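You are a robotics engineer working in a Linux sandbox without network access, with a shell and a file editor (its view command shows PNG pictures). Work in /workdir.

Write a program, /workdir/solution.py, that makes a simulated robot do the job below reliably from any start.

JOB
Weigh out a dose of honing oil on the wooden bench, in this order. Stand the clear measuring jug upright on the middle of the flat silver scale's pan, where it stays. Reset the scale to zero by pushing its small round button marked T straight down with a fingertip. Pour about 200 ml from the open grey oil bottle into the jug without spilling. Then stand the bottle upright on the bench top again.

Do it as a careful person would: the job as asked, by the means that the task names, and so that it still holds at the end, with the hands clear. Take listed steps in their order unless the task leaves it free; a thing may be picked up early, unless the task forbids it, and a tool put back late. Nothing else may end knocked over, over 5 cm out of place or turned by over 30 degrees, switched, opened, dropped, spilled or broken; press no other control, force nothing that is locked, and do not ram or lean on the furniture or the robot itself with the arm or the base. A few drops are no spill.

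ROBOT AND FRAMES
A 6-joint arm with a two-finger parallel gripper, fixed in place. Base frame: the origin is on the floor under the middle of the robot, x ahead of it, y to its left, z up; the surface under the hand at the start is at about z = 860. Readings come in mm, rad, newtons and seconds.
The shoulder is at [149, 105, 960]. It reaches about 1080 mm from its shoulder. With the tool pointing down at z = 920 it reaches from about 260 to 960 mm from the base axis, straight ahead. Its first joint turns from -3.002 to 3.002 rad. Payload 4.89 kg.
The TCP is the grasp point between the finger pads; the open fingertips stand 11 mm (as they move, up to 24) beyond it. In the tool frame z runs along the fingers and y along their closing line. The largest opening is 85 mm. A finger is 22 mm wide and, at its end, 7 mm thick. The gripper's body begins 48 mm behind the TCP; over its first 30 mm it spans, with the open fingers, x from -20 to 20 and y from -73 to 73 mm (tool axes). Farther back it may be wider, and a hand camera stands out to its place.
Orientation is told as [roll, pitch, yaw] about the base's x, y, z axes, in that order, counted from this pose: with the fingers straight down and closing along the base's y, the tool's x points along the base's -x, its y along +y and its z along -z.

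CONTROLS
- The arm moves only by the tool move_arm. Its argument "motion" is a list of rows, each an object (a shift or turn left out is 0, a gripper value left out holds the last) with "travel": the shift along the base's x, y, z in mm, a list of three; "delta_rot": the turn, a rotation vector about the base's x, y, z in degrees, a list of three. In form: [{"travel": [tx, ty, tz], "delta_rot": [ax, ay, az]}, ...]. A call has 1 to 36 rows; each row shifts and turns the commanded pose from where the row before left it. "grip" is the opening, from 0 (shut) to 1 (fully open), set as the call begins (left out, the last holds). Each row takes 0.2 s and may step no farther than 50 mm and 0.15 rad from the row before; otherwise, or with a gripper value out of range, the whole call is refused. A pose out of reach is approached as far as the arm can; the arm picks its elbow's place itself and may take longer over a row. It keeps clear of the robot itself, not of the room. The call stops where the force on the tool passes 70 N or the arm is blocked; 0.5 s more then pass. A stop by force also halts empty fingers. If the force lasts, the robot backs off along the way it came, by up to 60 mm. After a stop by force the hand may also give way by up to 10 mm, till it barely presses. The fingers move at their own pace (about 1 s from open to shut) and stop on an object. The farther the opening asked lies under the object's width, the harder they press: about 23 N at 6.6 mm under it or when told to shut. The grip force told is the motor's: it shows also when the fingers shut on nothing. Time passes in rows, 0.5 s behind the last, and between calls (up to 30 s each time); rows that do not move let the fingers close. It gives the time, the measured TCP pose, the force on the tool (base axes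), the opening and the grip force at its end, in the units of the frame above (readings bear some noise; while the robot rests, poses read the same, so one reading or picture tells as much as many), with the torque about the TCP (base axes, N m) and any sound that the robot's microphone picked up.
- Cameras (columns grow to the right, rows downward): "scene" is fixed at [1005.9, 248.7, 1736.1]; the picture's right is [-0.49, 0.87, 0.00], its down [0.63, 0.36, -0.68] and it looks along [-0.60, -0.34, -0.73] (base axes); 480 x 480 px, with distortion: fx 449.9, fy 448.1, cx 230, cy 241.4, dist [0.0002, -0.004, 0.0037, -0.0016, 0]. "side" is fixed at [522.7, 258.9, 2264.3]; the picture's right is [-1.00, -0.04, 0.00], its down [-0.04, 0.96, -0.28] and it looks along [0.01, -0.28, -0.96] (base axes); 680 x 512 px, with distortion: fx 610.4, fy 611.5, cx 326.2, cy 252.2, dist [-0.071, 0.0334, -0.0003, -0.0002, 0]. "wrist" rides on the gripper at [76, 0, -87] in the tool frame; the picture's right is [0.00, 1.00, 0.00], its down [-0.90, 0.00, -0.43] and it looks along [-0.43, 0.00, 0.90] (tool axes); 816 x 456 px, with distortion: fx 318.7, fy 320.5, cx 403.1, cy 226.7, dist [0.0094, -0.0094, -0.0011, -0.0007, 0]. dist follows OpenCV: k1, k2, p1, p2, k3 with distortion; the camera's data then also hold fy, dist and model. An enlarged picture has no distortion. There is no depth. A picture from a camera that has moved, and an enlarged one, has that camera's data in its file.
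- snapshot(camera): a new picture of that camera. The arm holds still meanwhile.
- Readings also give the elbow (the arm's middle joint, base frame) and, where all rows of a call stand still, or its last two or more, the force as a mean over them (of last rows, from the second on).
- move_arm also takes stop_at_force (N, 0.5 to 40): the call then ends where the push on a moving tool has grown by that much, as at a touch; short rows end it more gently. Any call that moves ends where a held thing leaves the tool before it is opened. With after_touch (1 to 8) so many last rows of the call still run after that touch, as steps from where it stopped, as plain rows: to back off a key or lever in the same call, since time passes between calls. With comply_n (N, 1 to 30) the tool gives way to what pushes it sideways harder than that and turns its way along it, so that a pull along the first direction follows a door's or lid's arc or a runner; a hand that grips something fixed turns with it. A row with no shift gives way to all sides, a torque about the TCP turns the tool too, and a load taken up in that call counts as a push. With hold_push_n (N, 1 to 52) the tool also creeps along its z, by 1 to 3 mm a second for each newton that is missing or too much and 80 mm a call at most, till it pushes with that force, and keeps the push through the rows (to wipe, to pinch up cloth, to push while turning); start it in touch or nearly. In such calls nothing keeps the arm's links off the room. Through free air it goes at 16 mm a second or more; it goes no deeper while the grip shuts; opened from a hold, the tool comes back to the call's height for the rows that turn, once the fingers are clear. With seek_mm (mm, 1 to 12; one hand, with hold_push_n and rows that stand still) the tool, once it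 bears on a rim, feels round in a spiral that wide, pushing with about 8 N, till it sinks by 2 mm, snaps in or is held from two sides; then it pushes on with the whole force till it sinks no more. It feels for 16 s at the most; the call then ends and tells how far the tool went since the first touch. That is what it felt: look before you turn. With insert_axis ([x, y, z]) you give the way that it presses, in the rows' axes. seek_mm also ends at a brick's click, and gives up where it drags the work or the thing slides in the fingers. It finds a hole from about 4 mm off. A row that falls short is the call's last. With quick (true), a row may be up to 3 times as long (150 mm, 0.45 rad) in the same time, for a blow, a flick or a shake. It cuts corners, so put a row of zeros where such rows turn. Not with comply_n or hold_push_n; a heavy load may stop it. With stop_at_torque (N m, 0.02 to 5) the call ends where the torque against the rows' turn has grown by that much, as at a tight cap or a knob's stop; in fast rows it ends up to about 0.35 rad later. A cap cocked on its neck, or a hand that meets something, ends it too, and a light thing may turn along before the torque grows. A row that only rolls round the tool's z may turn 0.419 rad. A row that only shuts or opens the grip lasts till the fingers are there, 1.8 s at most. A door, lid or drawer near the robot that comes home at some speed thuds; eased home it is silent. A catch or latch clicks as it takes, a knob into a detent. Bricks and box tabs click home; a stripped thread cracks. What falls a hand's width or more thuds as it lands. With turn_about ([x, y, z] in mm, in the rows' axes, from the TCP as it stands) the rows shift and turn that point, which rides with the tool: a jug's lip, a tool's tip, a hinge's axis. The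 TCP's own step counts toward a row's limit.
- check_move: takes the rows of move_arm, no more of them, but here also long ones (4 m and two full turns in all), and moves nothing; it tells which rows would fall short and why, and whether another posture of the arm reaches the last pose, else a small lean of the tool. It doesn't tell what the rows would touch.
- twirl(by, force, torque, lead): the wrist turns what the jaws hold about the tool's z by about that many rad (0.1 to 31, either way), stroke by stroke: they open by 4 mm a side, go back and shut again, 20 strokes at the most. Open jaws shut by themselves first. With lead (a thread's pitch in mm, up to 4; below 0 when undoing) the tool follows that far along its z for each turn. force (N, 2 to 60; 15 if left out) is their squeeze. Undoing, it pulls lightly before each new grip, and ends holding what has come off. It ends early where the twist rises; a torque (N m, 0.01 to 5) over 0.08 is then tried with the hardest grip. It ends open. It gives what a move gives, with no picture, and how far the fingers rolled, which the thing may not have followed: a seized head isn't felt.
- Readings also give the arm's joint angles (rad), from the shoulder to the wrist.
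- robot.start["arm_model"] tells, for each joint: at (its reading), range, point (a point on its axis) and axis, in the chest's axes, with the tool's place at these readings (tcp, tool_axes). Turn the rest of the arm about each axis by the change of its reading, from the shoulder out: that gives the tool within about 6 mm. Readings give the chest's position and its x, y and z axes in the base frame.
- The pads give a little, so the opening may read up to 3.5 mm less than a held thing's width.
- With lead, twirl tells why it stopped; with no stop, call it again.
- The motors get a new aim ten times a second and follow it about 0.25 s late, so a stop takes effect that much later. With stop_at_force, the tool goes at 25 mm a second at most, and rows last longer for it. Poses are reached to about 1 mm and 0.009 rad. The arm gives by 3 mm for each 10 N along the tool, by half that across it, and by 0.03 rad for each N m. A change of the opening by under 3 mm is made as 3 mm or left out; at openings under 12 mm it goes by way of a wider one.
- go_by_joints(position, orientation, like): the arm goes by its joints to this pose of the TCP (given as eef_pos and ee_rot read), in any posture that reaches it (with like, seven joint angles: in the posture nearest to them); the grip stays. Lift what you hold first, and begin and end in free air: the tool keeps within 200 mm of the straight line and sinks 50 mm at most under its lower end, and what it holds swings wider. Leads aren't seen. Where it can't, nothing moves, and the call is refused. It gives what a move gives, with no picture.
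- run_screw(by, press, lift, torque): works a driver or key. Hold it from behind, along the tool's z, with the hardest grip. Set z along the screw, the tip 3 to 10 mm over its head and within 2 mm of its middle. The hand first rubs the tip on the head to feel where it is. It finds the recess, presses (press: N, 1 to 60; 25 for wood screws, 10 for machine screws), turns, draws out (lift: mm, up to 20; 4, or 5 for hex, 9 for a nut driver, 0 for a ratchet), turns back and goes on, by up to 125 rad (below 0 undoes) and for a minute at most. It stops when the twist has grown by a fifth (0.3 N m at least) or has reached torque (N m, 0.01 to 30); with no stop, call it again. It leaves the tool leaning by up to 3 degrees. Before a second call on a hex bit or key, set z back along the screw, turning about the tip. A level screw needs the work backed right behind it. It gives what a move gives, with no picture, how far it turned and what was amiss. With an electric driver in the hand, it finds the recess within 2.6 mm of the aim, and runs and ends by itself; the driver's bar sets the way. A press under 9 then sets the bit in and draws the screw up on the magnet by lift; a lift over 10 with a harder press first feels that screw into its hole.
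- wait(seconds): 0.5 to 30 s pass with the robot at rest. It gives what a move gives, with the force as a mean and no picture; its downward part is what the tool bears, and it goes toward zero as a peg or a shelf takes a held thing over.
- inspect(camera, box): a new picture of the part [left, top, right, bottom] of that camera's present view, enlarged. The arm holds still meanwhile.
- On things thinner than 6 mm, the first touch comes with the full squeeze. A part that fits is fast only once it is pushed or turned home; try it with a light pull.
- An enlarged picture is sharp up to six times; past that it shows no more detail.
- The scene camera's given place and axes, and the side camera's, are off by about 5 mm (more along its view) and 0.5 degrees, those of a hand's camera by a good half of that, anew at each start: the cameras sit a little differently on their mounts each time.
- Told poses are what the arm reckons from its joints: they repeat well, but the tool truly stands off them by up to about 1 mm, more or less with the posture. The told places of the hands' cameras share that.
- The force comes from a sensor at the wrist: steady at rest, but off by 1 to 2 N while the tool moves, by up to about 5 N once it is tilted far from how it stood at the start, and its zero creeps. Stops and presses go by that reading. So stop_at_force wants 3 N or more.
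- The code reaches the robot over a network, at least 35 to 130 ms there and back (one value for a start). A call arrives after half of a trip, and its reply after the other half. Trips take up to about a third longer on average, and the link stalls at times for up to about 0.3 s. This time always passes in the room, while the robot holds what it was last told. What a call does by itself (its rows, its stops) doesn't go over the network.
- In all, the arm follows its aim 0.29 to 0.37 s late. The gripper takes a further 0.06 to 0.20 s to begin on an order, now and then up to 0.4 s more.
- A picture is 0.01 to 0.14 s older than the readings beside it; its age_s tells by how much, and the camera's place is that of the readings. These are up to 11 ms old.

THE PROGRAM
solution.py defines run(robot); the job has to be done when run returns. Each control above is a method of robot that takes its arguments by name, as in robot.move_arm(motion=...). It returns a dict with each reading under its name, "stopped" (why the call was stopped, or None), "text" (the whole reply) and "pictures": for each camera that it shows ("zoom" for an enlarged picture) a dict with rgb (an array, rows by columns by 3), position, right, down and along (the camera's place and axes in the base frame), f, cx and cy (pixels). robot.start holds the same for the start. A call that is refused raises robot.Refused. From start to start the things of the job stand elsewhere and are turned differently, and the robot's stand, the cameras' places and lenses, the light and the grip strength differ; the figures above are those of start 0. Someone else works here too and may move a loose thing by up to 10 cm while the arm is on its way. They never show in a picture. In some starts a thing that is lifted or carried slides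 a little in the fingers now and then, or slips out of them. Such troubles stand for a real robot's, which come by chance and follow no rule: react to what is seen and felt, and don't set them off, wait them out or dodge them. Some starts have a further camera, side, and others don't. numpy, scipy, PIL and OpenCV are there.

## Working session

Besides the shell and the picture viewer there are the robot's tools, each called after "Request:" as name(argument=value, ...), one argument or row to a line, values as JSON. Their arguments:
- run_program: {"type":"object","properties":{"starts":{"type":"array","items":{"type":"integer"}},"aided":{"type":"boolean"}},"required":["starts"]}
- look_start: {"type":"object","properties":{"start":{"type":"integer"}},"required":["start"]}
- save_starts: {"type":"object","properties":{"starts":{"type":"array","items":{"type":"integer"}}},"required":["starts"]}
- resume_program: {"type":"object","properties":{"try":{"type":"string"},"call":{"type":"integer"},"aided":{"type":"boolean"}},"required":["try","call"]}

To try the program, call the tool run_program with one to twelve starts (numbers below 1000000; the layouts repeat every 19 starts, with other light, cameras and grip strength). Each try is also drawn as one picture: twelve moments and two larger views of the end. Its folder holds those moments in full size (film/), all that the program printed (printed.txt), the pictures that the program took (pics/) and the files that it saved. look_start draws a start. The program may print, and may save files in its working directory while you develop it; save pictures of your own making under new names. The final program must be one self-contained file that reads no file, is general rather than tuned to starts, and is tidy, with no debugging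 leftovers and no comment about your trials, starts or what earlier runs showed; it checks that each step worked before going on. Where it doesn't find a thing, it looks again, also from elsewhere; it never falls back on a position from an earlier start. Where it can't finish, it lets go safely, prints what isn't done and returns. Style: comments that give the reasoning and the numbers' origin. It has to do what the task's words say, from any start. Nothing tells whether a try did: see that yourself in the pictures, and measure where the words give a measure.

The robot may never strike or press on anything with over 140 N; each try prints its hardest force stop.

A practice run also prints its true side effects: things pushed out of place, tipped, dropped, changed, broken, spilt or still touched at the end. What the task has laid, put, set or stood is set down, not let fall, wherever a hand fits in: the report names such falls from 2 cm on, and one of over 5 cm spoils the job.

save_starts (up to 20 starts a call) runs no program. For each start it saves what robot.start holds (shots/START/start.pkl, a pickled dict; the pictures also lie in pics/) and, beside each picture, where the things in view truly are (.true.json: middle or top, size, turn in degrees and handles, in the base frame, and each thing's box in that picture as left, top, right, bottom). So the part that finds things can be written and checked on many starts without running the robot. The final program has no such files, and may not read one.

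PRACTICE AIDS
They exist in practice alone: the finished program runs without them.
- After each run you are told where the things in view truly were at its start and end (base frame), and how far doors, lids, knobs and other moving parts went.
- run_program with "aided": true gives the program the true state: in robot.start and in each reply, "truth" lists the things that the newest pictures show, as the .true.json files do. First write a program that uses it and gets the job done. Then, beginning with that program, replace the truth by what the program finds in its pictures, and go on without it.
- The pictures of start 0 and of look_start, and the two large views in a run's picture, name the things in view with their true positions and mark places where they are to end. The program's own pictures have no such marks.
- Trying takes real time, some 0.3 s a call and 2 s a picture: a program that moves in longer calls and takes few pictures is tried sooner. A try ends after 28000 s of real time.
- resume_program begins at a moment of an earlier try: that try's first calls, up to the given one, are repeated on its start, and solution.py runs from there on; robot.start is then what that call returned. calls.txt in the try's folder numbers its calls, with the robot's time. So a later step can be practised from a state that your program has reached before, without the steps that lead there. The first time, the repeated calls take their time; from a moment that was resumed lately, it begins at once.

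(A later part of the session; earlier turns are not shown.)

```bash
cd /workdir; cat src/c_read.py src/d_arm.py src/e_plan.py
```

```text
# ------------------------------------------------------------------------------------------------
# Reading the scale
# ------------------------------------------------------------------------------------------------
# The display's type, traced from an enlarged picture: 0 to 9 and g, each 8 cells wide.
TYPE = """
..+##+....+##....+###+...+###+......##+..#####+...+##+..+######..++##+...++##+..........
.##++#+..+###....##++##.+##++##....+##+..##++++..+#++#+.+######..##++##..##++#+.........
+#+..##.++.##...+#+..##.+++..##...+#+#+.+#+......#+..++......#+.+#+..##.+#+..##..++++++.
+#+..+#....##........##......##...#++#+.+#++++..+#+.+.......+#...##..##.+#+..+#++##++##+
+#+..+#+...##.......##+....##+...+#.+#+.+#####+.+#####+....+#+...+####+.+#+..##++#+..##+
+#+..+#+...##......##+.....+##+.+#+.+#+..++..##++##..##....##....##++#+..######+##...+#+
+#+..+#....##.....##+........##+##+++##+.....+#++#+..+#+..+#+...+#+..+#+..++.+#+##...+#+
.#+..##....##....##+....+#+..+#++######++++..+#++#+..+#+..+#+...+#+..+#+.+...##.+#+..##+
.##++#+..++##++.+##++++.+##++##.....+#+.+##++##..##++##...##....+##++##..##++#+.+##++##+
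..+##+..+######++######..+####+.....+#+..+###+....+##+....##.....+####+..+###+...+##++#+
.................................................................................+...+#+
................................................................................+##++##.
.................................................................................++##+..
"""
GLYPHS = np.hsplit(np.float32([['.+#'.index(cell) for cell in row] for row in TYPE.split()]), 11)
# The text is centred. By its number of digits: a digit's width. Three are set narrower, to fit.
DIGIT_WIDTHS = {1: 12.0, 2: 12.0, 3: 11.1}
UNIT_WIDTH = 1.6               # of the space and the g together, in digits
PIXEL = 0.4                    # mm, in the flattened picture of the display
PLAY = 9.0                     # the text is sought this far round its expected place


def read_display(view, scale):
    """The grams that the display shows, or None if they can't be made out."""
    down, right = np.mgrid[-12 - PLAY:12 + PLAY:PIXEL, -30 - PLAY:30 + PLAY:PIXEL]
    points = placed(DISPLAY - np.stack([down, right, 0 * down], -1), scale, PAN)
    light = np.exp(view.sample(points)[..., LIGHT])
    # Ink is what is darker than its surroundings; this undoes shade and sheen.
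    paper = cv2.morphologyEx(np.nan_to_num(light), cv2.MORPH_CLOSE, np.ones((15, 15), np.uint8))
    ink = cv2.GaussianBlur(np.float32(np.nan_to_num(1 - light / (paper + 1e-3))), (0, 0), 1.0)
    span = int(2 * PLAY / PIXEL)
    readings = []
    for count, width in DIGIT_WIDTHS.items():
        size = round(width / PIXEL), round(width / PIXEL * 13 / 8)
        # How like each glyph each place is, from -1 to 1.
        likeness = np.array([cv2.matchTemplate(ink, cv2.resize(glyph, size), cv2.TM_CCOEFF_NORMED)
                             for glyph in GLYPHS])
        top = (likeness.shape[1] - span) // 2
        starts = np.r_[np.arange(count), count + 0.55] - (count + UNIT_WIDTH) / 2
        lefts = np.rint((30 + starts * width) / PIXEL).astype(int)
        *digits, unit = (likeness[:, top:top + span, left:left + span] for left in lefts)
        best = np.array([slot[:10].max(0) for slot in digits] + [unit[10]])
        # A glyph that is there scores about 0.9, a blank under 0.5: each true one adds to the sum.
        total = (best - 0.6).sum(0)
        row, column = np.unravel_index(total.argmax(), total.shape)
        grams = int(''.join(str(slot[:10, row, column].argmax()) for slot in digits))
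        readings.append((total.max(), best[:, row, column].min(), grams))
    _, worst, grams = max(readings)
    return grams if worst > 0.7 else None


# ------------------------------------------------------------------------------------------------
# The arm: a model of it to check paths with, and the calls that move it
# ------------------------------------------------------------------------------------------------
DOWNWARD = np.diag([-1.0, 1.0, -1.0])     # the tool's axes at zero roll, pitch and yaw
HAND_CAMERA = np.array([76.0, 0.0, -87.0])
CAMERA_PITCH = 25.5            # the hand camera looks toward the fingers by this much
SHUT_TIPS = 23.4               # shut fingertips stand this far beyond the TCP
CRUISE = BENCH + 290.0         # with the TCP this high, the hand clears even the bottle
CLUTTER = 70.0                 # height taken for unknown things round the scale: trays and the like

# Link lengths, from robot.start['arm_model'].
SHOULDER = np.array([60.0, 0.0, 960.0])
UPPER_ARM, FOREARM, WRIST_OFFSET, WRIST_LINK, HAND_LENGTH = 425.0, 392.2, 134.2, 100.0, 242.0
# Elbow, middle and last wrist joint in rad: short of their stops, of a straight elbow or wrist,
# and of the folds at 2.76 where the arm meets itself.
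JOINT_LOW, JOINT_HIGH = np.array([0.3, 0.35, -2.95]), np.array([2.66, 2.56, 2.95])
# Balls (x, y, z, radius in the tool's frame) that cover the finger links, body and camera.
HAND_BALLS = np.array([[0, y, z, 22] for y in (-52, 52) for z in (-10, -40, -65)]
                      + [[0, 0, -z, 46] for z in (110, 150, 195, 242, 265)]
                      + [[80, 0, -100, 26]], float)


def frame(rotation, position):
    result = np.eye(4)
    result[:3, :3], result[:3, 3] = rotation, position
    return result


def shifted(pose, shift):
    return frame(pose[:3, :3], pose[:3, 3] + shift)


def standing(pose, z):
    return frame(turn_z(pose[2]), at(pose, z))


def overhead(tool):
    """The same frame, raised to cruising height if it is lower."""
    return shifted(tool, max(0.0, CRUISE - tool[2, 3]) * UP)


def change(a, b):
    """The shift and the rotation vector (degrees) that lead from one frame to another."""
    swing = Rotation.from_matrix(b[:3, :3] @ a[:3, :3].T).as_rotvec(degrees=True)
    return b[:3, 3] - a[:3, 3], swing


def subdivided(path, step, swing):
    """The same path in straight steps of at most that many mm and degrees."""
    fine = [path[0]]
    for a, b in zip(path, path[1:]):
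        shift, axis = change(a, b)
        count = int(np.ceil(max(np.linalg.norm(shift) / step, np.linalg.norm(axis) / swing, 1e-6)))
        fine += [frame(turn(axis, k / count) @ a[:3, :3], a[:3, 3] + shift * k / count)
                 for k in range(1, count + 1)]
    return fine


def posture(tool):
    """Inverse kinematics, elbow up: the three joints that can run out of room and balls that
    cover hand, wrist and forearm. None if the pose is out of reach."""
    fingers = tool[:3, 2]
    centre = tool[:3, 3] - HAND_LENGTH * fingers - SHOULDER
    if np.hypot(*centre[:2]) < WRIST_OFFSET + 10:
        return None
    heading = bearing(centre) - np.degrees(np.arcsin(WRIST_OFFSET / np.hypot(*centre[:2])))
    out, side = toward(heading), toward(heading + 90)
    link = np.cross(side, fingers)
    link /= max(np.linalg.norm(link), 1e-9)
    wrist = centre + WRIST_LINK * link
    a, b = wrist @ out, wrist[2]
    cosine = (a * a + b * b - UPPER_ARM ** 2 - FOREARM ** 2) / (2 * UPPER_ARM * FOREARM)
    if abs(cosine) > 1:
        return None
    bend = np.arccos(cosine)
    lean = np.arctan2(a, b) - np.arctan2(FOREARM * np.sin(bend), UPPER_ARM + FOREARM * cosine)
    roll = np.arctan2(np.cross(link, tool[:3, 0]) @ fingers, link @ tool[:3, 0])
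    elbow = UPPER_ARM * (np.sin(lean) * out + np.cos(lean) * UP)
    cuff = wrist - WRIST_OFFSET * side
    links = ([wrist + d * link for d in (-50, 0, 20)] + [wrist - d * side for d in (60, 140)]
             + [cuff + share * (elbow - cuff) for share in (0.2, 0.4, 0.6, 0.8)])
    centres = np.vstack([HAND_BALLS[:, :3] @ tool[:3, :3].T + tool[:3, 3], links + SHOULDER])
    radii = np.r_[HAND_BALLS[:, 3], np.full(len(links), 52.0)]
    return np.array([bend, np.arccos(side @ fingers), roll]), centres, radii


def feasible(path, obstacles=None, margin=12.0, slack=0.0):
    """Whether the arm can follow the path, keeping `margin` from the obstacles' points and its
    wrist above the clutter, with `slack` rad to spare in its joints."""
    before = None
    for tool in subdivided(path, 35.0, 10.0):
        found = posture(tool)
        if found is None:
            return False
        joints, centres, radii = found
        if (joints < JOINT_LOW + slack).any() or (joints > JOINT_HIGH - slack).any():
            return False
        if before is not None and abs(joints[2] - before[2]) > 1.0:     # across the roll's stop
            return False
        if (centres[:, 2] - radii)[radii > 30].min() < BENCH + CLUTTER:
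            return False
        if obstacles is not None and (cdist(centres, obstacles).min(1) - radii).min() < margin:
            return False
        before = joints
    return True


def viewpoints(target, distance, yaws):
    """Tool frames from which the hand camera sees the target, the steepest views first. The
    fingers hide the picture's lower third, so the target is put 12 degrees above its middle."""
    for slant, yaw in itertools.product((4, 12, 20, 28, 36, -8), yaws):
        axes = turn_z(yaw) @ turn_y(CAMERA_PITCH - 12 - slant) @ DOWNWARD
        sight = np.sin(np.radians(slant)) * toward(yaw) - np.cos(np.radians(slant)) * UP
        tool = frame(axes, target - distance * sight - axes @ HAND_CAMERA)
        if tool[2, 3] >= CRUISE and feasible([tool], slack=0.1):
            yield tool


class Arm:
    def __init__(self, robot):
        self.robot = robot
        self.reading = robot.start

    @property
    def tool(self):
        axes = Rotation.from_euler('xyz', self.reading['ee_rot']).as_matrix() @ DOWNWARD
        return frame(axes, self.reading['eef_pos'])

    @property
    def gap(self):
        return self.reading['finger_gap']

    def follow(self, path, step=45.0, swing=8.0, **options):
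        """Goes from here through the frames, `step` mm and `swing` degrees a row at most.
        True if it got there, False if it fell short or a force or a lost load stopped it."""
        fine = subdivided([self.tool] + list(path), step, swing)
        rows = [dict(travel=shift.tolist(), delta_rot=axis.tolist())
                for shift, axis in map(change, fine, fine[1:])]
        for first in range(0, len(rows), 36):
            last = min(first + 36, len(rows))
            self.reading = self.robot.move_arm(motion=rows[first:last], **options)
            if self.reading['stopped'] or np.linalg.norm(change(self.tool, fine[last])[0]) > 12:
                return False
        return True

    def shift(self, shift, **options):
        return self.follow([shifted(self.tool, shift)], **options)

    def grip(self, opening):
        self.reading = self.robot.move_arm(motion=[{}], grip=opening)

    def travel(self, target, **options):
        """Up to cruising height, across, and down to the target. Where the direct way would run
        a joint into its stop, the hand passes through its plain downward attitude."""
        first, last = overhead(self.tool), overhead(target)
        middle = (first[:3, 3] + last[:3, 3]) / 2
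        hub = np.array([520.0, middle[1], CRUISE + 50])
        detours = [[]] + [[frame(turn_z(yaw) @ DOWNWARD, spot)]
                          for spot in (middle, hub) for yaw in (0, -60, 60, -120)]
        detours += [[frame(turn_z(a) @ DOWNWARD, hub), frame(turn_z(b) @ DOWNWARD, hub)]
                    for a, b in ((60, -100), (-100, 60))]
        for detour in detours:
            if feasible([first, *detour, last], slack=-0.03):
                if not self.follow([first, *detour, last, target], **options):
                    raise Failed('the hand was stopped on its way')
                return
        raise Failed('there is no way for the arm to a pose that it needs')


# ------------------------------------------------------------------------------------------------
# Planning: grasps, routes for carried things, and the pour
# ------------------------------------------------------------------------------------------------
# Things are carried low, so that one that slips from the fingers lands on its foot.
CARRY = 24.0
# Outlines from above; z is how far that part's underside lies above the foot.
JUG_PRINT = np.vstack([circle(JUG_RIM, count=24), circle(30.0, count=8),
                       [[x, y, 29.0] for x in (75, JUG_HANDLE) for y in (-10, 10)]])
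BOTTLE_PRINT = evenly(bottle_ring(100.0), 28) * [1, 1, 0]
JUG_SKIN = np.vstack([RIM_LINE[::2]] + [circle(JUG_FOOT + z / 18, z, 18) for z in (30, 60, 90, 120)]
                     + [[[x, 0, z] for x in (80, JUG_HANDLE) for z in (40, 90, 135)]])

# The neck is taken from above, across the bottle's thin side, at its very top.
NECK_GRASPS = [frame(turn_z(yaw) @ DOWNWARD, (LIP - 7) * UP) for yaw in (0, 180)]
# To pour, the body is taken from its narrow side, the fingers sloping down by 20 degrees so that
# the wrist clears the bench. With the camera on top, it sees the bottle's mouth and the display.
SIDE_GRASP = frame(turn_y(-70) @ turn_z(180) @ DOWNWARD, [-20.0, 0.0, 100.0])
STAND_OFF = 85.0               # back along the fingers, till their tips are well clear of the body

# The bottle tips toward a corner, this far from its heading: only so does the camera see the
# display past it.
CORNER = -43.0
POUR_DIRECTIONS = (-15, -22, -8, -30)  # from the scale's heading; the best view of it comes first
FIRST_TILT, LAST_TILT = 55.0, 96.0     # at 55 degrees, only a bottle over 93 % full would run
CLEAR_TILT = 62.0              # below this the bottle may hide a part of the display
RISE_STEPS = 11
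LIP_BEFORE_AXIS = 15.0         # the oil falls almost straight down, a little forward
RIM_CLEARANCE = 20.0           # covers the errors of sight and a small slide in the fingers


def rim_grasp(around, yaw):
    """The tool in the jug's frame, pinching the wall `around` degrees from the handle, 20 mm under
    the rim. It leans with the wall, which widens by 8.5 mm over the jug's height."""
    axes = turn(toward(around + 90), 3.35) @ turn_z(around + yaw) @ DOWNWARD
    return frame(axes, (JUG_RIM - 1.5) * toward(around) + (JUG_HEIGHT - 20) * UP)


def backed_off(tool, distance):
    return shifted(tool, -distance * tool[:3, 2])


class Ground:
    """What lies on the bench, as distances to each kind of thing, for planning routes."""

    def __init__(self, chart, free, scale, bottle, tall):
        """`free` is where wood was seen. `tall` is the outline of what can't be passed over."""
        self.chart = chart
        plate = self.distance(self.filled(placed(PLATE_LINE, scale, 0)))
        own = self.distance(self.filled(placed(BOTTLE_PRINT, bottle, 0)))
        beyond = np.cumsum(free, axis=1) == 0          # before the bench's front edge
        unknown = ~free & ~beyond & (plate > 10) & (own > 10)
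        # Stains and scratches are specks; things are not.
        unknown = cv2.morphologyEx(np.uint8(unknown), cv2.MORPH_OPEN, np.ones((6, 6), np.uint8))
        self.edge = self.distance(beyond)
        self.layers = [(plate, PAN - BENCH), (self.distance(unknown), CLUTTER),
                       (self.distance(self.filled(tall)) - 15, np.inf)]

    def filled(self, outline):
        cells = np.int32(np.rint((outline[:, :2] - self.chart.corner) / Chart.STEP))
        mask = np.zeros(self.chart.points.shape[:2], np.uint8)
        return cv2.fillConvexPoly(mask, cv2.convexHull(cells), 1)

    @staticmethod
    def distance(mask):
        cells = cv2.distanceTransform(np.uint8(mask == 0), cv2.DIST_L2, 5)
        return np.minimum(cells, 1000) * Chart.STEP

    def room(self, outline, poses):
        """How far a thing that stands at these poses is from all else, and from the edge."""
        nearest = np.min([self.edge] + [distance for distance, _ in self.layers], axis=0)
        return self.chart.read(nearest, placed(outline, poses, 0)).min(-1)

    def routes(self, outline, start, goal, lift):
        """Ways to carry a thing, as (cost, its frames), cheapest first: straight or by one corner,
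        turning early, late or all along. It rides `lift` above whatever lies under it."""
        line = (goal - start) * [1, 1, 0]
        across = toward(bearing(line) + 90)
        corners = [start + line / 2] + [start + share * line + offset * across
                                        for share in (0.1, 0.5, 0.9)
                                        for offset in (-200, -130, -80, -40, 40, 80, 130, 200)]
        shares = np.linspace(0, 1, 25)
        found = []
        for corner, turning in itertools.product(corners, ((0, 1), (0, 0.4), (0.3, 0.7), (0.6, 1))):
            marks = np.array([0, apart(start, corner), apart(start, corner) + apart(corner, goal)])
            poses = np.stack([np.interp(shares * marks[2], marks, [start[k], corner[k], goal[k]])
                              for k in (0, 1)] + [np.interp(shares, turning, (start[2], goal[2]))], -1)
            steps = np.r_[0, np.linalg.norm(np.diff(poses, axis=0), axis=1)]    # a degree as a mm
            way = np.cumsum(steps)
            points = placed(outline, poses, 0)
            # The thing fits where it stands, so the margin begins at nothing there.
            margin = np.minimum(10.0, 0.3 * way)[:, None]
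            under = np.max([np.where(self.chart.read(distance, points) < margin,
                                     height - outline[:, 2], 0)
                            for distance, height in self.layers], axis=(0, 2))
            if np.isfinite(under).all():
                overhang = (self.chart.read(self.edge, points) < 5).mean(-1)
                ramps = under - 0.6 * np.maximum(abs(way - way[:, None]) - steps.max(), 0)
                heights = BENCH + lift + ramps.max(1)
                cost = steps @ (1 + under / 8 + 12 * overhang) + 3 * under.max()
                found.append((cost, poses, heights))
        # Neighbours in this order are much alike, so every third of the best will do.
        for cost, poses, heights in sorted(found, key=lambda route: route[0])[:12:3]:
            yield cost, [standing(pose, z) for pose, z in zip(poses, heights)]


class Pour:
    """The bottle's frames as it tips toward `direction`, its lip over the jug."""

    def __init__(self, jug, direction):
        self.jug, self.direction = jug, direction
        self.lip = MOUTH_RADIUS * toward(CORNER) + LIP * UP
        self.tilts = np.linspace(FIRST_TILT, LAST_TILT, 9)
        self.heights = [self.least_height(tilt) for tilt in self.tilts]

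    def attitude(self, tilt, direction):
        return turn_z(direction) @ turn_y(tilt) @ turn_z(-CORNER)

    def lip_over_jug(self, tilt, height):
        axes = self.attitude(tilt, self.direction)
        lip = at(self.jug, PAN + JUG_HEIGHT + height) - LIP_BEFORE_AXIS * toward(self.direction)
        return frame(axes, lip - axes @ self.lip)

    def least_height(self, tilt):
        """How high over the rim the lip has to be for the bottle's shoulder to clear the jug."""
        bottle = self.lip_over_jug(tilt, 0.0)
        skin = BOTTLE_SKIN @ bottle[:3, :3].T + bottle[:3, 3]
        level = cdist(skin[:, :2], placed(RIM_LINE, self.jug, 0)[:, :2]).min(1)
        near = level < RIM_CLEARANCE
        needed = np.sqrt(RIM_CLEARANCE ** 2 - level[near] ** 2) + PAN + JUG_HEIGHT - skin[near, 2]
        return max(needed.max(), 30.0)

    def at_tilt(self, tilt):
        return self.lip_over_jug(tilt, np.interp(tilt, self.tilts, self.heights))

    def tool(self, tilt):
        return self.at_tilt(tilt) @ SIDE_GRASP

    def way_to(self, tool):
        """The tool's frames from the first tilt to the tilt that it has, if that is greater."""
        tilt = np.degrees(np.arccos(np.clip(tool[2, :3] @ SIDE_GRASP[2, :3], -1, 1)))
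        return [self.tool(t) for t in np.arange(tilt, FIRST_TILT + 1, -5.0)[::-1]]

    def foot(self, heading):
        """The upright pose from which it rises: right under where its foot will be."""
        return self.at_tilt(FIRST_TILT)[:3, 3] * [1, 1, 0] + heading * UP

    def rise(self, upright):
        """From the upright frame at that place up to the first tilt."""
        end = self.at_tilt(FIRST_TILT)[:3, 3]
        swing = wrap(bearing(upright[:3, 0]) + CORNER - self.direction)
        return [frame(self.attitude(share * FIRST_TILT, self.direction + (1 - share) * swing),
                      upright[:3, 3] + share * (end - upright[:3, 3]))
                for share in np.linspace(0, 1, RISE_STEPS + 1)[1:]]
```

```bash
cd /workdir; cat src/f_sight.py src/g_job.py
```

```text
# ------------------------------------------------------------------------------------------------
# Finding things
# ------------------------------------------------------------------------------------------------
# Sweeps of the survey, as (x, z, yaw) of the hand and its places along y. The later ones, from
# elsewhere, are for what the first doesn't show.
SWEEPS = [((480, 1300, 0), (-420, -130, 160)),
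          ((580, 1260, 0), (280, 20, -260, -500)),
          ((430, 1260, -40), (-520, -260, 20, 280))]
# For a close look at each thing: the height to aim at, the camera's distance, the radius to
# enlarge, and the least evidence of a true fit (midway between true fits and the best false ones).
LOOKS = {'scale': (PAN, 420.0, 150.0, 0.30),
         'jug': (BENCH + JUG_HEIGHT, 280.0, 125.0, 0.15),
         'bottle': (BENCH + 170.0, 310.0, 110.0, 0.29)}


class Sight:
    """Finds the three things with the hand camera, and keeps a chart of the bare bench."""

    def __init__(self, robot, arm):
        self.robot, self.arm = robot, arm
        self.lens = robot.start['pictures']['wrist']
        self.mount = np.linalg.inv(arm.tool) @ camera_frame(self.lens)
        self.offset = np.zeros(3)        # the error of the camera's mount, in the tool's axes
        self.chart = Chart(250.0, 1050.0, -820.0, 600.0)
        self.free = np.zeros(self.chart.points.shape[:2], bool)
        self.wood = None
        self.views = []                  # those of the latest survey
        self.poses = {}

    def view(self, picture):
        return View(picture, self.arm.tool[:3, :3] @ self.offset)

    def wide(self):
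        view = self.view(self.robot.snapshot(camera='wrist')['pictures']['wrist'])
        if self.wood is not None:
            self.free |= is_wood(self.chart.flatten(view, BENCH), self.wood)
        return view

    def enlarged(self, target, radius):
        """An enlarged view of the level disc round the target."""
        corners = Camera(self.lens, self.arm.tool @ self.mount).pixel(target + circle(radius))
        size = np.array(self.lens['rgb'].shape[1::-1])
        low, high = np.clip(corners.min(0), 0, size - 40), np.clip(corners.max(0), 40, size)
        box = [int(pixel) for pixel in (*low, *high)]
        return self.view(self.robot.inspect(camera='wrist', box=box)['pictures']['zoom'])

    def survey(self, sweep):
        (x, z, yaw), places = SWEEPS[sweep]
        if abs(self.arm.tool[1, 3] - places[-1]) < abs(self.arm.tool[1, 3] - places[0]):
            places = places[::-1]
        self.views = []
        for y in places:
            self.arm.travel(frame(turn_z(yaw) @ DOWNWARD, [x, y, z]), grip=1.0)
            self.views.append(self.wide())
        if self.wood is None:
            self.wood = wood_colour(self.views)
            for view in self.views:
                self.free |= is_wood(self.chart.flatten(view, BENCH), self.wood)

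    def fit(self, name, view, guess):
        if name == 'scale':
            return fit_scale(view, guess)
        if name == 'bottle':
            return fit_bottle(view, guess)
        return fit_jug(view, guess, self.level(guess))

    def level(self, pose):
        """The height of what a thing at this place stands on."""
        scale = self.poses['scale']
        x, y, _ = (at(pose, 0) - at(scale, 0)) @ turn_z(scale[2])
        return PAN if PLATE_FRONT < x < PLATE_BACK and abs(y) < PLATE_SIDE else BENCH

    def search(self, name, views, chart):
        """(pose, evidence) of all that might be the thing in these views, the likeliest first."""
        finder = dict(scale=scale_candidates, jug=jug_candidates, bottle=bottle_candidates)[name]
        spots = finder(views, chart, self.wood)
        if name == 'jug':        # being clear, it shows the wood that it stands on
            spots = [spot for spot in spots if self.level(spot) == PAN
                     or self.chart.read(self.free, spot + circle(35.0)).mean() > 0.6]
        fits = [max((self.fit(name, view, spot) for view in views), key=lambda fit: fit[1])
                for spot in spots]
        return sorted(fits, key=lambda fit: -fit[1])

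    def look_at(self, name, guess, yaws=(0, -40, 40)):
        """Looks from above at the guess, and follows the thing if it stands a little way off.
        Gives its pose, or None if it isn't there."""
        height, distance, radius, enough = LOOKS[name]
        for _ in range(3):
            middle = at(guess, height) - (25 * toward(guess[2]) if name == 'scale' else 0)
            tool = next(viewpoints(middle, distance, yaws), None)
            if tool is None:
                return None
            self.arm.travel(tool, grip=1.0)
            wide = self.wide()
            pose, evidence = self.fit(name, self.enlarged(middle, radius), guess)
            if evidence > enough:
                return pose
            fits = self.search(name, [wide], Chart.around(guess, 260.0))
            if not fits or fits[0][1] < 0.7 * enough or apart(fits[0][0], guess) < 5:
                return None
            guess = fits[0][0]
        return None

    def locate(self, name):
        """The thing's present pose: where it was last seen, else where a survey suggests."""
        pose = self.look_at(name, self.poses[name]) if name in self.poses else None
        for sweep in range(len(SWEEPS)):
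            if pose is None:
                if sweep or name in self.poses or not self.views:
                    self.survey(sweep)
                guesses = self.search(name, self.views, self.chart)[:2]
                looks = (self.look_at(name, guess) for guess, _ in guesses)
                pose = next((found for found in looks if found is not None), None)
        if pose is None:
            raise Failed(f'the {name} is not to be seen standing on the bench')
        self.poses[name] = pose
        return pose

    def calibrate(self):
        """The camera sits some mm off its told place. That error turns with the hand, so it shows
        as the difference between two looks at the scale from opposite sides."""
        first, first_axes = self.locate('scale'), self.arm.tool[:3, :3]
        second = self.look_at('scale', first, yaws=(-160, -130, -100))
        if second is not None and apart(first, second) < 20:
            lever = (self.arm.tool[:3, :3] - first_axes)[:2, :2]
            self.offset[:2] = np.linalg.solve(lever, (first - second)[:2])
            self.poses['scale'] = first + first_axes @ self.offset * [1, 1, 0]

    def still_there(self, name):
        """A last check from close by, since someone may have moved the thing meanwhile. So near,
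        only a part of it is in view, and the evidence is weaker."""
        pose, view = self.poses[name], self.wide()
        found, evidence = self.fit(name, view, pose) if name == 'jug' else fit_mouth(view, pose)
        return evidence > (0.11 if name == 'jug' else 0.18) and apart(found, pose) < 10

    def display(self):
        """The grams shown, as read from where the hand is; None if they can't be read."""
        scale = self.poses['scale']
        return read_display(self.enlarged(placed(DISPLAY, scale, PAN), 50.0), scale)

    def weigh(self):
        """The grams shown, as read from above."""
        self.locate('scale')
        for yaws in ((), (40, 20), (-40, -20)):
            if not yaws or self.look_at('scale', self.poses['scale'], yaws) is not None:
                grams = self.display()
                if grams is not None:
                    return grams
        raise Failed("the scale's display can't be read")


# ------------------------------------------------------------------------------------------------
# The job
# ------------------------------------------------------------------------------------------------
DOSE = 200 * 0.91              # g: by the jug's marks and the scale, the oil weighs 0.91 g a ml
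DOSE_TOLERANCE = 12.0          # g
GRAMS_PER_DEGREE = 21.0        # what one more degree of tilt lets out in the end
RUN_ON = 0.6                   # s of flow that still arrive once the bottle is tipped back
MOST_SLIDE = 14.0              # in the fingers; up to here the lip stays well inside the jug's rim

# A way to hold a thing: the gaps that the fingers read with it, the opening to come and go with,
# how far back along the fingers the hand is clear of it, the mm and degrees a row of carrying,
# and the force in N that tells that it stands.
Hold = collections.namedtuple('Hold', 'thing gaps opening stand_off step swing touch')
RIM_HOLD = Hold('jug', (2.0, 9.0), 0.5, 55.0, 25.0, 7.5, 3.0)
NECK_HOLD = Hold('bottle', (28.0, 42.0), 1.0, 65.0, 16.0, 5.0, 7.0)
SIDE_HOLD = Hold('bottle', (50.0, 64.0), 1.0, 85.0, 20.0, 5.0, 7.0)


class Job:
    def __init__(self, robot):
        self.robot = robot
        self.arm = Arm(robot)
        self.sight = Sight(robot, self.arm)
        self.poses = self.sight.poses
        self.grams = 0               # of oil in the jug
        self.to_do = ['the jug on the pan', 'the reset of the scale', 'the dose of oil']

    # ---- What is in the way ----

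    def skin(self, name):
        pose = self.poses[name]
        if name == 'bottle':
            return placed(BOTTLE_SKIN[::7], pose, BENCH)
        return placed(JUG_SKIN, pose, self.sight.level(pose))

    def ground(self, obstacle):
        return Ground(self.sight.chart, self.sight.free, self.poses['scale'], self.poses['bottle'],
                      self.skin(obstacle))

    # ---- Holding things. A way is a list of tool frames; at its start the thing stands. ----

    def holds(self, hold):
        return hold.gaps[0] < self.arm.gap < hold.gaps[1]

    def reach(self, hold, tool, beyond=0.0):
        """Comes to the grasp along the fingers, feeling its way. True if it got there."""
        arm, ready = self.arm, backed_off(tool, hold.stand_off)
        if hold is SIDE_HOLD:
            # The hand goes down beside the bottle: look before that, and again near the bottom.
            for z in (CRUISE, ready[2, 3] + 35):
                arm.travel(shifted(ready, (z - ready[2, 3]) * UP), grip=hold.opening)
                if not self.sight.still_there(hold.thing):
                    return False
            arm.follow([ready])
        else:
            arm.travel(ready, grip=hold.opening)
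            if not self.sight.still_there(hold.thing):
                return False
        arm.follow([backed_off(tool, -beyond)], step=5.0, stop_at_force=5.0)
        if np.linalg.norm(arm.tool[:3, 3] - tool[:3, 3]) < 7:
            return True
        arm.follow([ready], step=15.0)
        return False

    def carry(self, hold, way):
        """True if the thing got to the end of the way and is still in the fingers."""
        return (self.holds(hold) and self.arm.follow(way, step=hold.step, swing=hold.swing)
                and self.holds(hold))

    def set_down(self, hold, grasp, way):
        """From wherever the hand is on the way, takes the thing back along it, lowers it till it
        stands, and lets go. If it has slipped out, the hand just withdraws."""
        arm = self.arm
        here = np.argmin([sum(map(np.linalg.norm, change(arm.tool, tool))) for tool in way])
        if here > 0:
            self.carry(hold, way[here:0:-1])
        # The force is watched all the way down, as the thing may hang lower than it was taken.
        height = arm.tool[2, 3] - way[0][2, 3]
        if self.holds(hold) and (here > 0 or height > 3):
            if arm.shift(-max(height - 7, 1.0) * UP, step=4.0, stop_at_force=hold.touch):
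                arm.shift(-32 * UP, step=2.0, stop_at_force=hold.touch)
        thing = arm.tool @ np.linalg.inv(grasp)
        self.poses[hold.thing] = at(thing[:, 3], bearing(thing[:, 0]))
        arm.grip(hold.opening)
        arm.follow([backed_off(arm.tool, hold.stand_off)], step=15.0)

    def move(self, hold, grasp, way):
        """One attempt to stand a thing at the end of the way. If it can't get there, it is put
        back."""
        if self.reach(hold, way[0]):
            self.arm.grip(0.0)
            try:
                if self.carry(hold, way[1:-1]):
                    way = way[::-1]
            finally:
                self.set_down(hold, grasp, way)

    # ---- The jug ----

    def plan_jug(self):
        """The grasp and the way to the middle of the pan. There the handle points to a far
        corner, so that neither it nor the spout is in the way of the button or of the bottle."""
        jug, scale = self.poses['jug'], self.poses['scale']
        ground, bottle = self.ground('bottle'), self.skin('bottle')
        foot = standing(jug, self.sight.level(jug))
        options = []
        for handle, dislike in ((-45, 0), (-60, 20), (-30, 20), (75, 300)):
            swing = wrap(scale[2] + handle - jug[2])
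            for total in (swing, swing - 360 * np.sign(swing)):
                routes = ground.routes(JUG_PRINT, jug, at(scale, jug[2] + total), CARRY)
                options += [(cost + dislike, route) for cost, route in routes]
        for _, route in sorted(options, key=lambda option: option[0]):
            end = standing(at(scale, bearing(route[-1][:3, 0])), PAN)
            # A quarter turn from the handle, the wall is clear of both handle and spout.
            for around, yaw in itertools.product((-90, 90, -70, 70, -110, 110), (90, -90)):
                grasp = rim_grasp(around, -yaw * np.sign(around))
                way = [pose @ grasp for pose in (foot, *route, end)]
                if feasible([overhead(way[0]), *way, overhead(way[-1])], bottle, 20.0, 0.05):
                    return grasp, way
        raise Failed('there is no way to carry the jug to the scale')

    def place_jug(self):
        for _ in range(8):
            jug = self.sight.locate('jug')
            if apart(jug, self.poses['scale']) < 130 and apart(jug, self.sight.locate('scale')) < 10:
                return
            self.move(RIM_HOLD, *self.plan_jug())
        raise Failed('the jug does not stand on the middle of the pan')

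    # ---- The scale ----

    def press_button(self):
        arm, scale = self.arm, self.poses['scale']
        top = placed(BUTTON, scale, PAN) + SHUT_TIPS * UP
        obstacles = np.vstack([self.skin('jug'), self.skin('bottle')])
        # The hand's narrow side faces the jug, which is only 60 mm from the button.
        facing = bearing(at(scale, 0) - top)
        for offset, yaw in itertools.product((1, 5), (0, -20, 20, -40, 40)):
            touch = frame(turn_z(facing + yaw) @ DOWNWARD, top - offset * toward(facing))
            if feasible([overhead(touch), touch], obstacles, margin=6.0):
                break
        else:
            raise Failed('the hand has no room to press the button')
        arm.travel(shifted(touch, 150 * UP), grip=0.0)
        arm.follow([shifted(touch, 45 * UP)], step=20.0)
        if arm.follow([shifted(touch, 6 * UP)], step=5.0, stop_at_force=6.0):
            # The button clicks at about 2 N and bottoms at 4 N.
            rows = [dict(travel=[0, 0, -1.0])] * 14 + [dict(travel=[0, 0, 6.0])] * 2
            arm.reading = self.robot.move_arm(motion=rows, stop_at_force=4.0, after_touch=2)
        arm.shift(160 * UP, step=25.0)

    def tare(self):
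        for _ in range(4):
            self.press_button()
            if self.sight.weigh() <= 1:
                return
            self.place_jug()
        raise Failed('the scale does not go to zero')

    # ---- The bottle ----

    def plan_pour(self, bottle, ground, spare=0.0):
        """For the bottle standing at that pose: the way from there to the first tilt, and the
        pour. None if the arm can't do that. `spare` asks for room for errors."""
        obstacle = self.skin('jug')
        limits = dict(margin=15.0 + 10 * spare, slack=0.08 * spare)
        start = standing(bottle, BENCH) @ SIDE_GRASP
        ready = backed_off(start, SIDE_HOLD.stand_off)
        if not feasible([start, ready, overhead(ready)], obstacle, **limits):
            return None
        for direction in POUR_DIRECTIONS:
            pour = Pour(self.poses['jug'], self.poses['scale'][2] + direction)
            if not feasible([pour.tool(tilt) for tilt in pour.tilts], obstacle):
                continue
            for heading in (55, 65, 45, 80):
                goal = pour.foot(bottle[2] + wrap(heading - bottle[2]))
                for _, route in ground.routes(BOTTLE_PRINT, bottle, goal, CARRY):
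                    way = [start] + [pose @ SIDE_GRASP for pose in route + pour.rise(route[-1])]
                    if feasible(way, obstacle, **limits):
                        return way, pour
        return None

    def plan_turn(self, ground):
        """The grasp on the neck and the way to a free place and a heading from which the bottle
        can be poured."""
        bottle, obstacle = self.poses['bottle'], self.skin('jug')
        foot = Pour(self.poses['jug'], self.poses['scale'][2] + POUR_DIRECTIONS[0]).foot(60.0)
        shifts = itertools.product(range(-240, 241, 20), range(-300, 301, 20),
                                   (50, 65, 80, 95, 115, 135))
        places = np.array(list(shifts)) + at(bottle, 0)
        places = places[ground.room(BOTTLE_PRINT, places) > 22]
        # What counts is the whole way that it is carried: there, then to the jug and back.
        costs = (1.5 * np.linalg.norm((places - bottle)[:, :2], axis=1)
                 + np.linalg.norm(places - foot, axis=1))
        for place in places[np.argsort(costs)][:600]:
            if self.plan_pour(place, ground, spare=1.0) is None:
                continue
            goal = at(place, bottle[2] + wrap(place[2] - bottle[2], 180.0))
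            routes = ground.routes(BOTTLE_PRINT, bottle, goal, CARRY - 6)
            for (_, route), grasp in itertools.product(routes, NECK_GRASPS):
                poses = standing(bottle, BENCH), *route, standing(goal, BENCH)
                way = [pose @ grasp for pose in poses]
                if feasible([overhead(way[0]), *way, overhead(way[-1])], obstacle, slack=0.05):
                    return grasp, way
        raise Failed('there is no place from which the bottle could be poured')

    def dose(self, pour, seated):
        """Tips the bottle by the display till the dose is in. It leaves off early if the display
        can't be read, the bottle moves in the fingers or nothing more comes."""
        arm = self.arm
        tilt, flow, misses = FIRST_TILT, 0.0, 0
        before, then = self.grams, arm.reading['time_s'] - 1.0
        while misses < 3 and seated():
            grams, now = self.sight.display(), arm.reading['time_s']
            # The weight can only grow, and no faster than the neck lets the oil out.
            if grams is not None and -3 <= grams - self.grams <= 70 * (now - then):
                flow = (grams - self.grams) / (now - then)
                self.grams, then, misses = grams, now, 0
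                left = DOSE - grams - RUN_ON * flow
                # The next reading is a second away: stop now if that would be farther off.
                if left < 0.5 * flow + 0.5 or (tilt == LAST_TILT and flow < 1):
                    return
                if grams < before + 2:
                    # Nothing runs yet. Its start shows two steps late, so go by what is missing.
                    step = np.clip(left / 60, 0.6, 2.0)
                else:
                    # Make up for what ran out, and steer toward a flow that dwindles near the end.
                    wanted = np.clip(left / 3, 4.0, 16.0)
                    step = (0.8 * flow + 1.5 * (wanted - flow)) / GRAMS_PER_DEGREE
            elif tilt < CLEAR_TILT:
                step = 2.0
            else:
                step, misses = -1.5, misses + 1
            tilt = float(np.clip(tilt + step, FIRST_TILT, LAST_TILT))
            if not self.carry(SIDE_HOLD, [pour.tool(tilt)]):
                return

    def pour_once(self, way, pour):
        """One attempt to take the bottle to the jug, pour what is missing, and stand it back."""
        # The palm has to touch the bottle, or that would swing round the small pads.
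        if not self.reach(SIDE_HOLD, way[0], beyond=3.0):
            return
        self.arm.grip(0.0)
        try:
            usual = fit_held(self.sight.wide())

            def seated():
                return np.linalg.norm(fit_held(self.sight.wide(), usual) - usual) < MOST_SLIDE

            level, rise = way[1:-RISE_STEPS], way[-RISE_STEPS:]
            if self.carry(SIDE_HOLD, level) and seated() and self.carry(SIDE_HOLD, rise):
                self.dose(pour, seated)
        finally:
            self.set_down(SIDE_HOLD, SIDE_GRASP, way + pour.way_to(self.arm.tool))

    def pour_oil(self):
        bottle = self.sight.locate('bottle')
        for _ in range(10):
            ground = self.ground('jug')
            plans = (self.plan_pour(bottle + flip * UP, ground) for flip in (0, 180))
            plan = next((plan for plan in plans if plan is not None), None)
            if plan is None:
                self.move(NECK_HOLD, *self.plan_turn(ground))
            else:
                self.pour_once(*plan)
            bottle = self.sight.locate('bottle')         # this also shows that it stands upright
            if plan is not None:
                self.grams = self.sight.weigh()
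                if self.grams > DOSE + DOSE_TOLERANCE:
                    raise Failed(f'the jug holds {self.grams} g of oil instead of {DOSE:.0f} g')
                if self.grams > DOSE - DOSE_TOLERANCE:
                    return
                self.place_jug()
                bottle = self.sight.locate('bottle')
        raise Failed(f'the jug holds only {self.grams} g of oil')

    def run(self):
        self.sight.calibrate()
        self.sight.locate('bottle')
        for step in (self.place_jug, self.tare, self.pour_oil):
            step()
            del self.to_do[0]


def run(robot):
    job = Job(robot)
    try:
        job.run()
        print(f'Done: the jug holds {job.grams} g of oil, and the bottle stands on the bench.')
    except (Failed, robot.Refused) as reason:
        print(f"Not done: {', '.join(job.to_do)}. The reason: {reason}.")
        # What was held has been set down by now; what remains is to take the hand clear.
        with contextlib.suppress(Failed, robot.Refused):
            job.arm.follow([overhead(job.arm.tool)], step=20.0)
```

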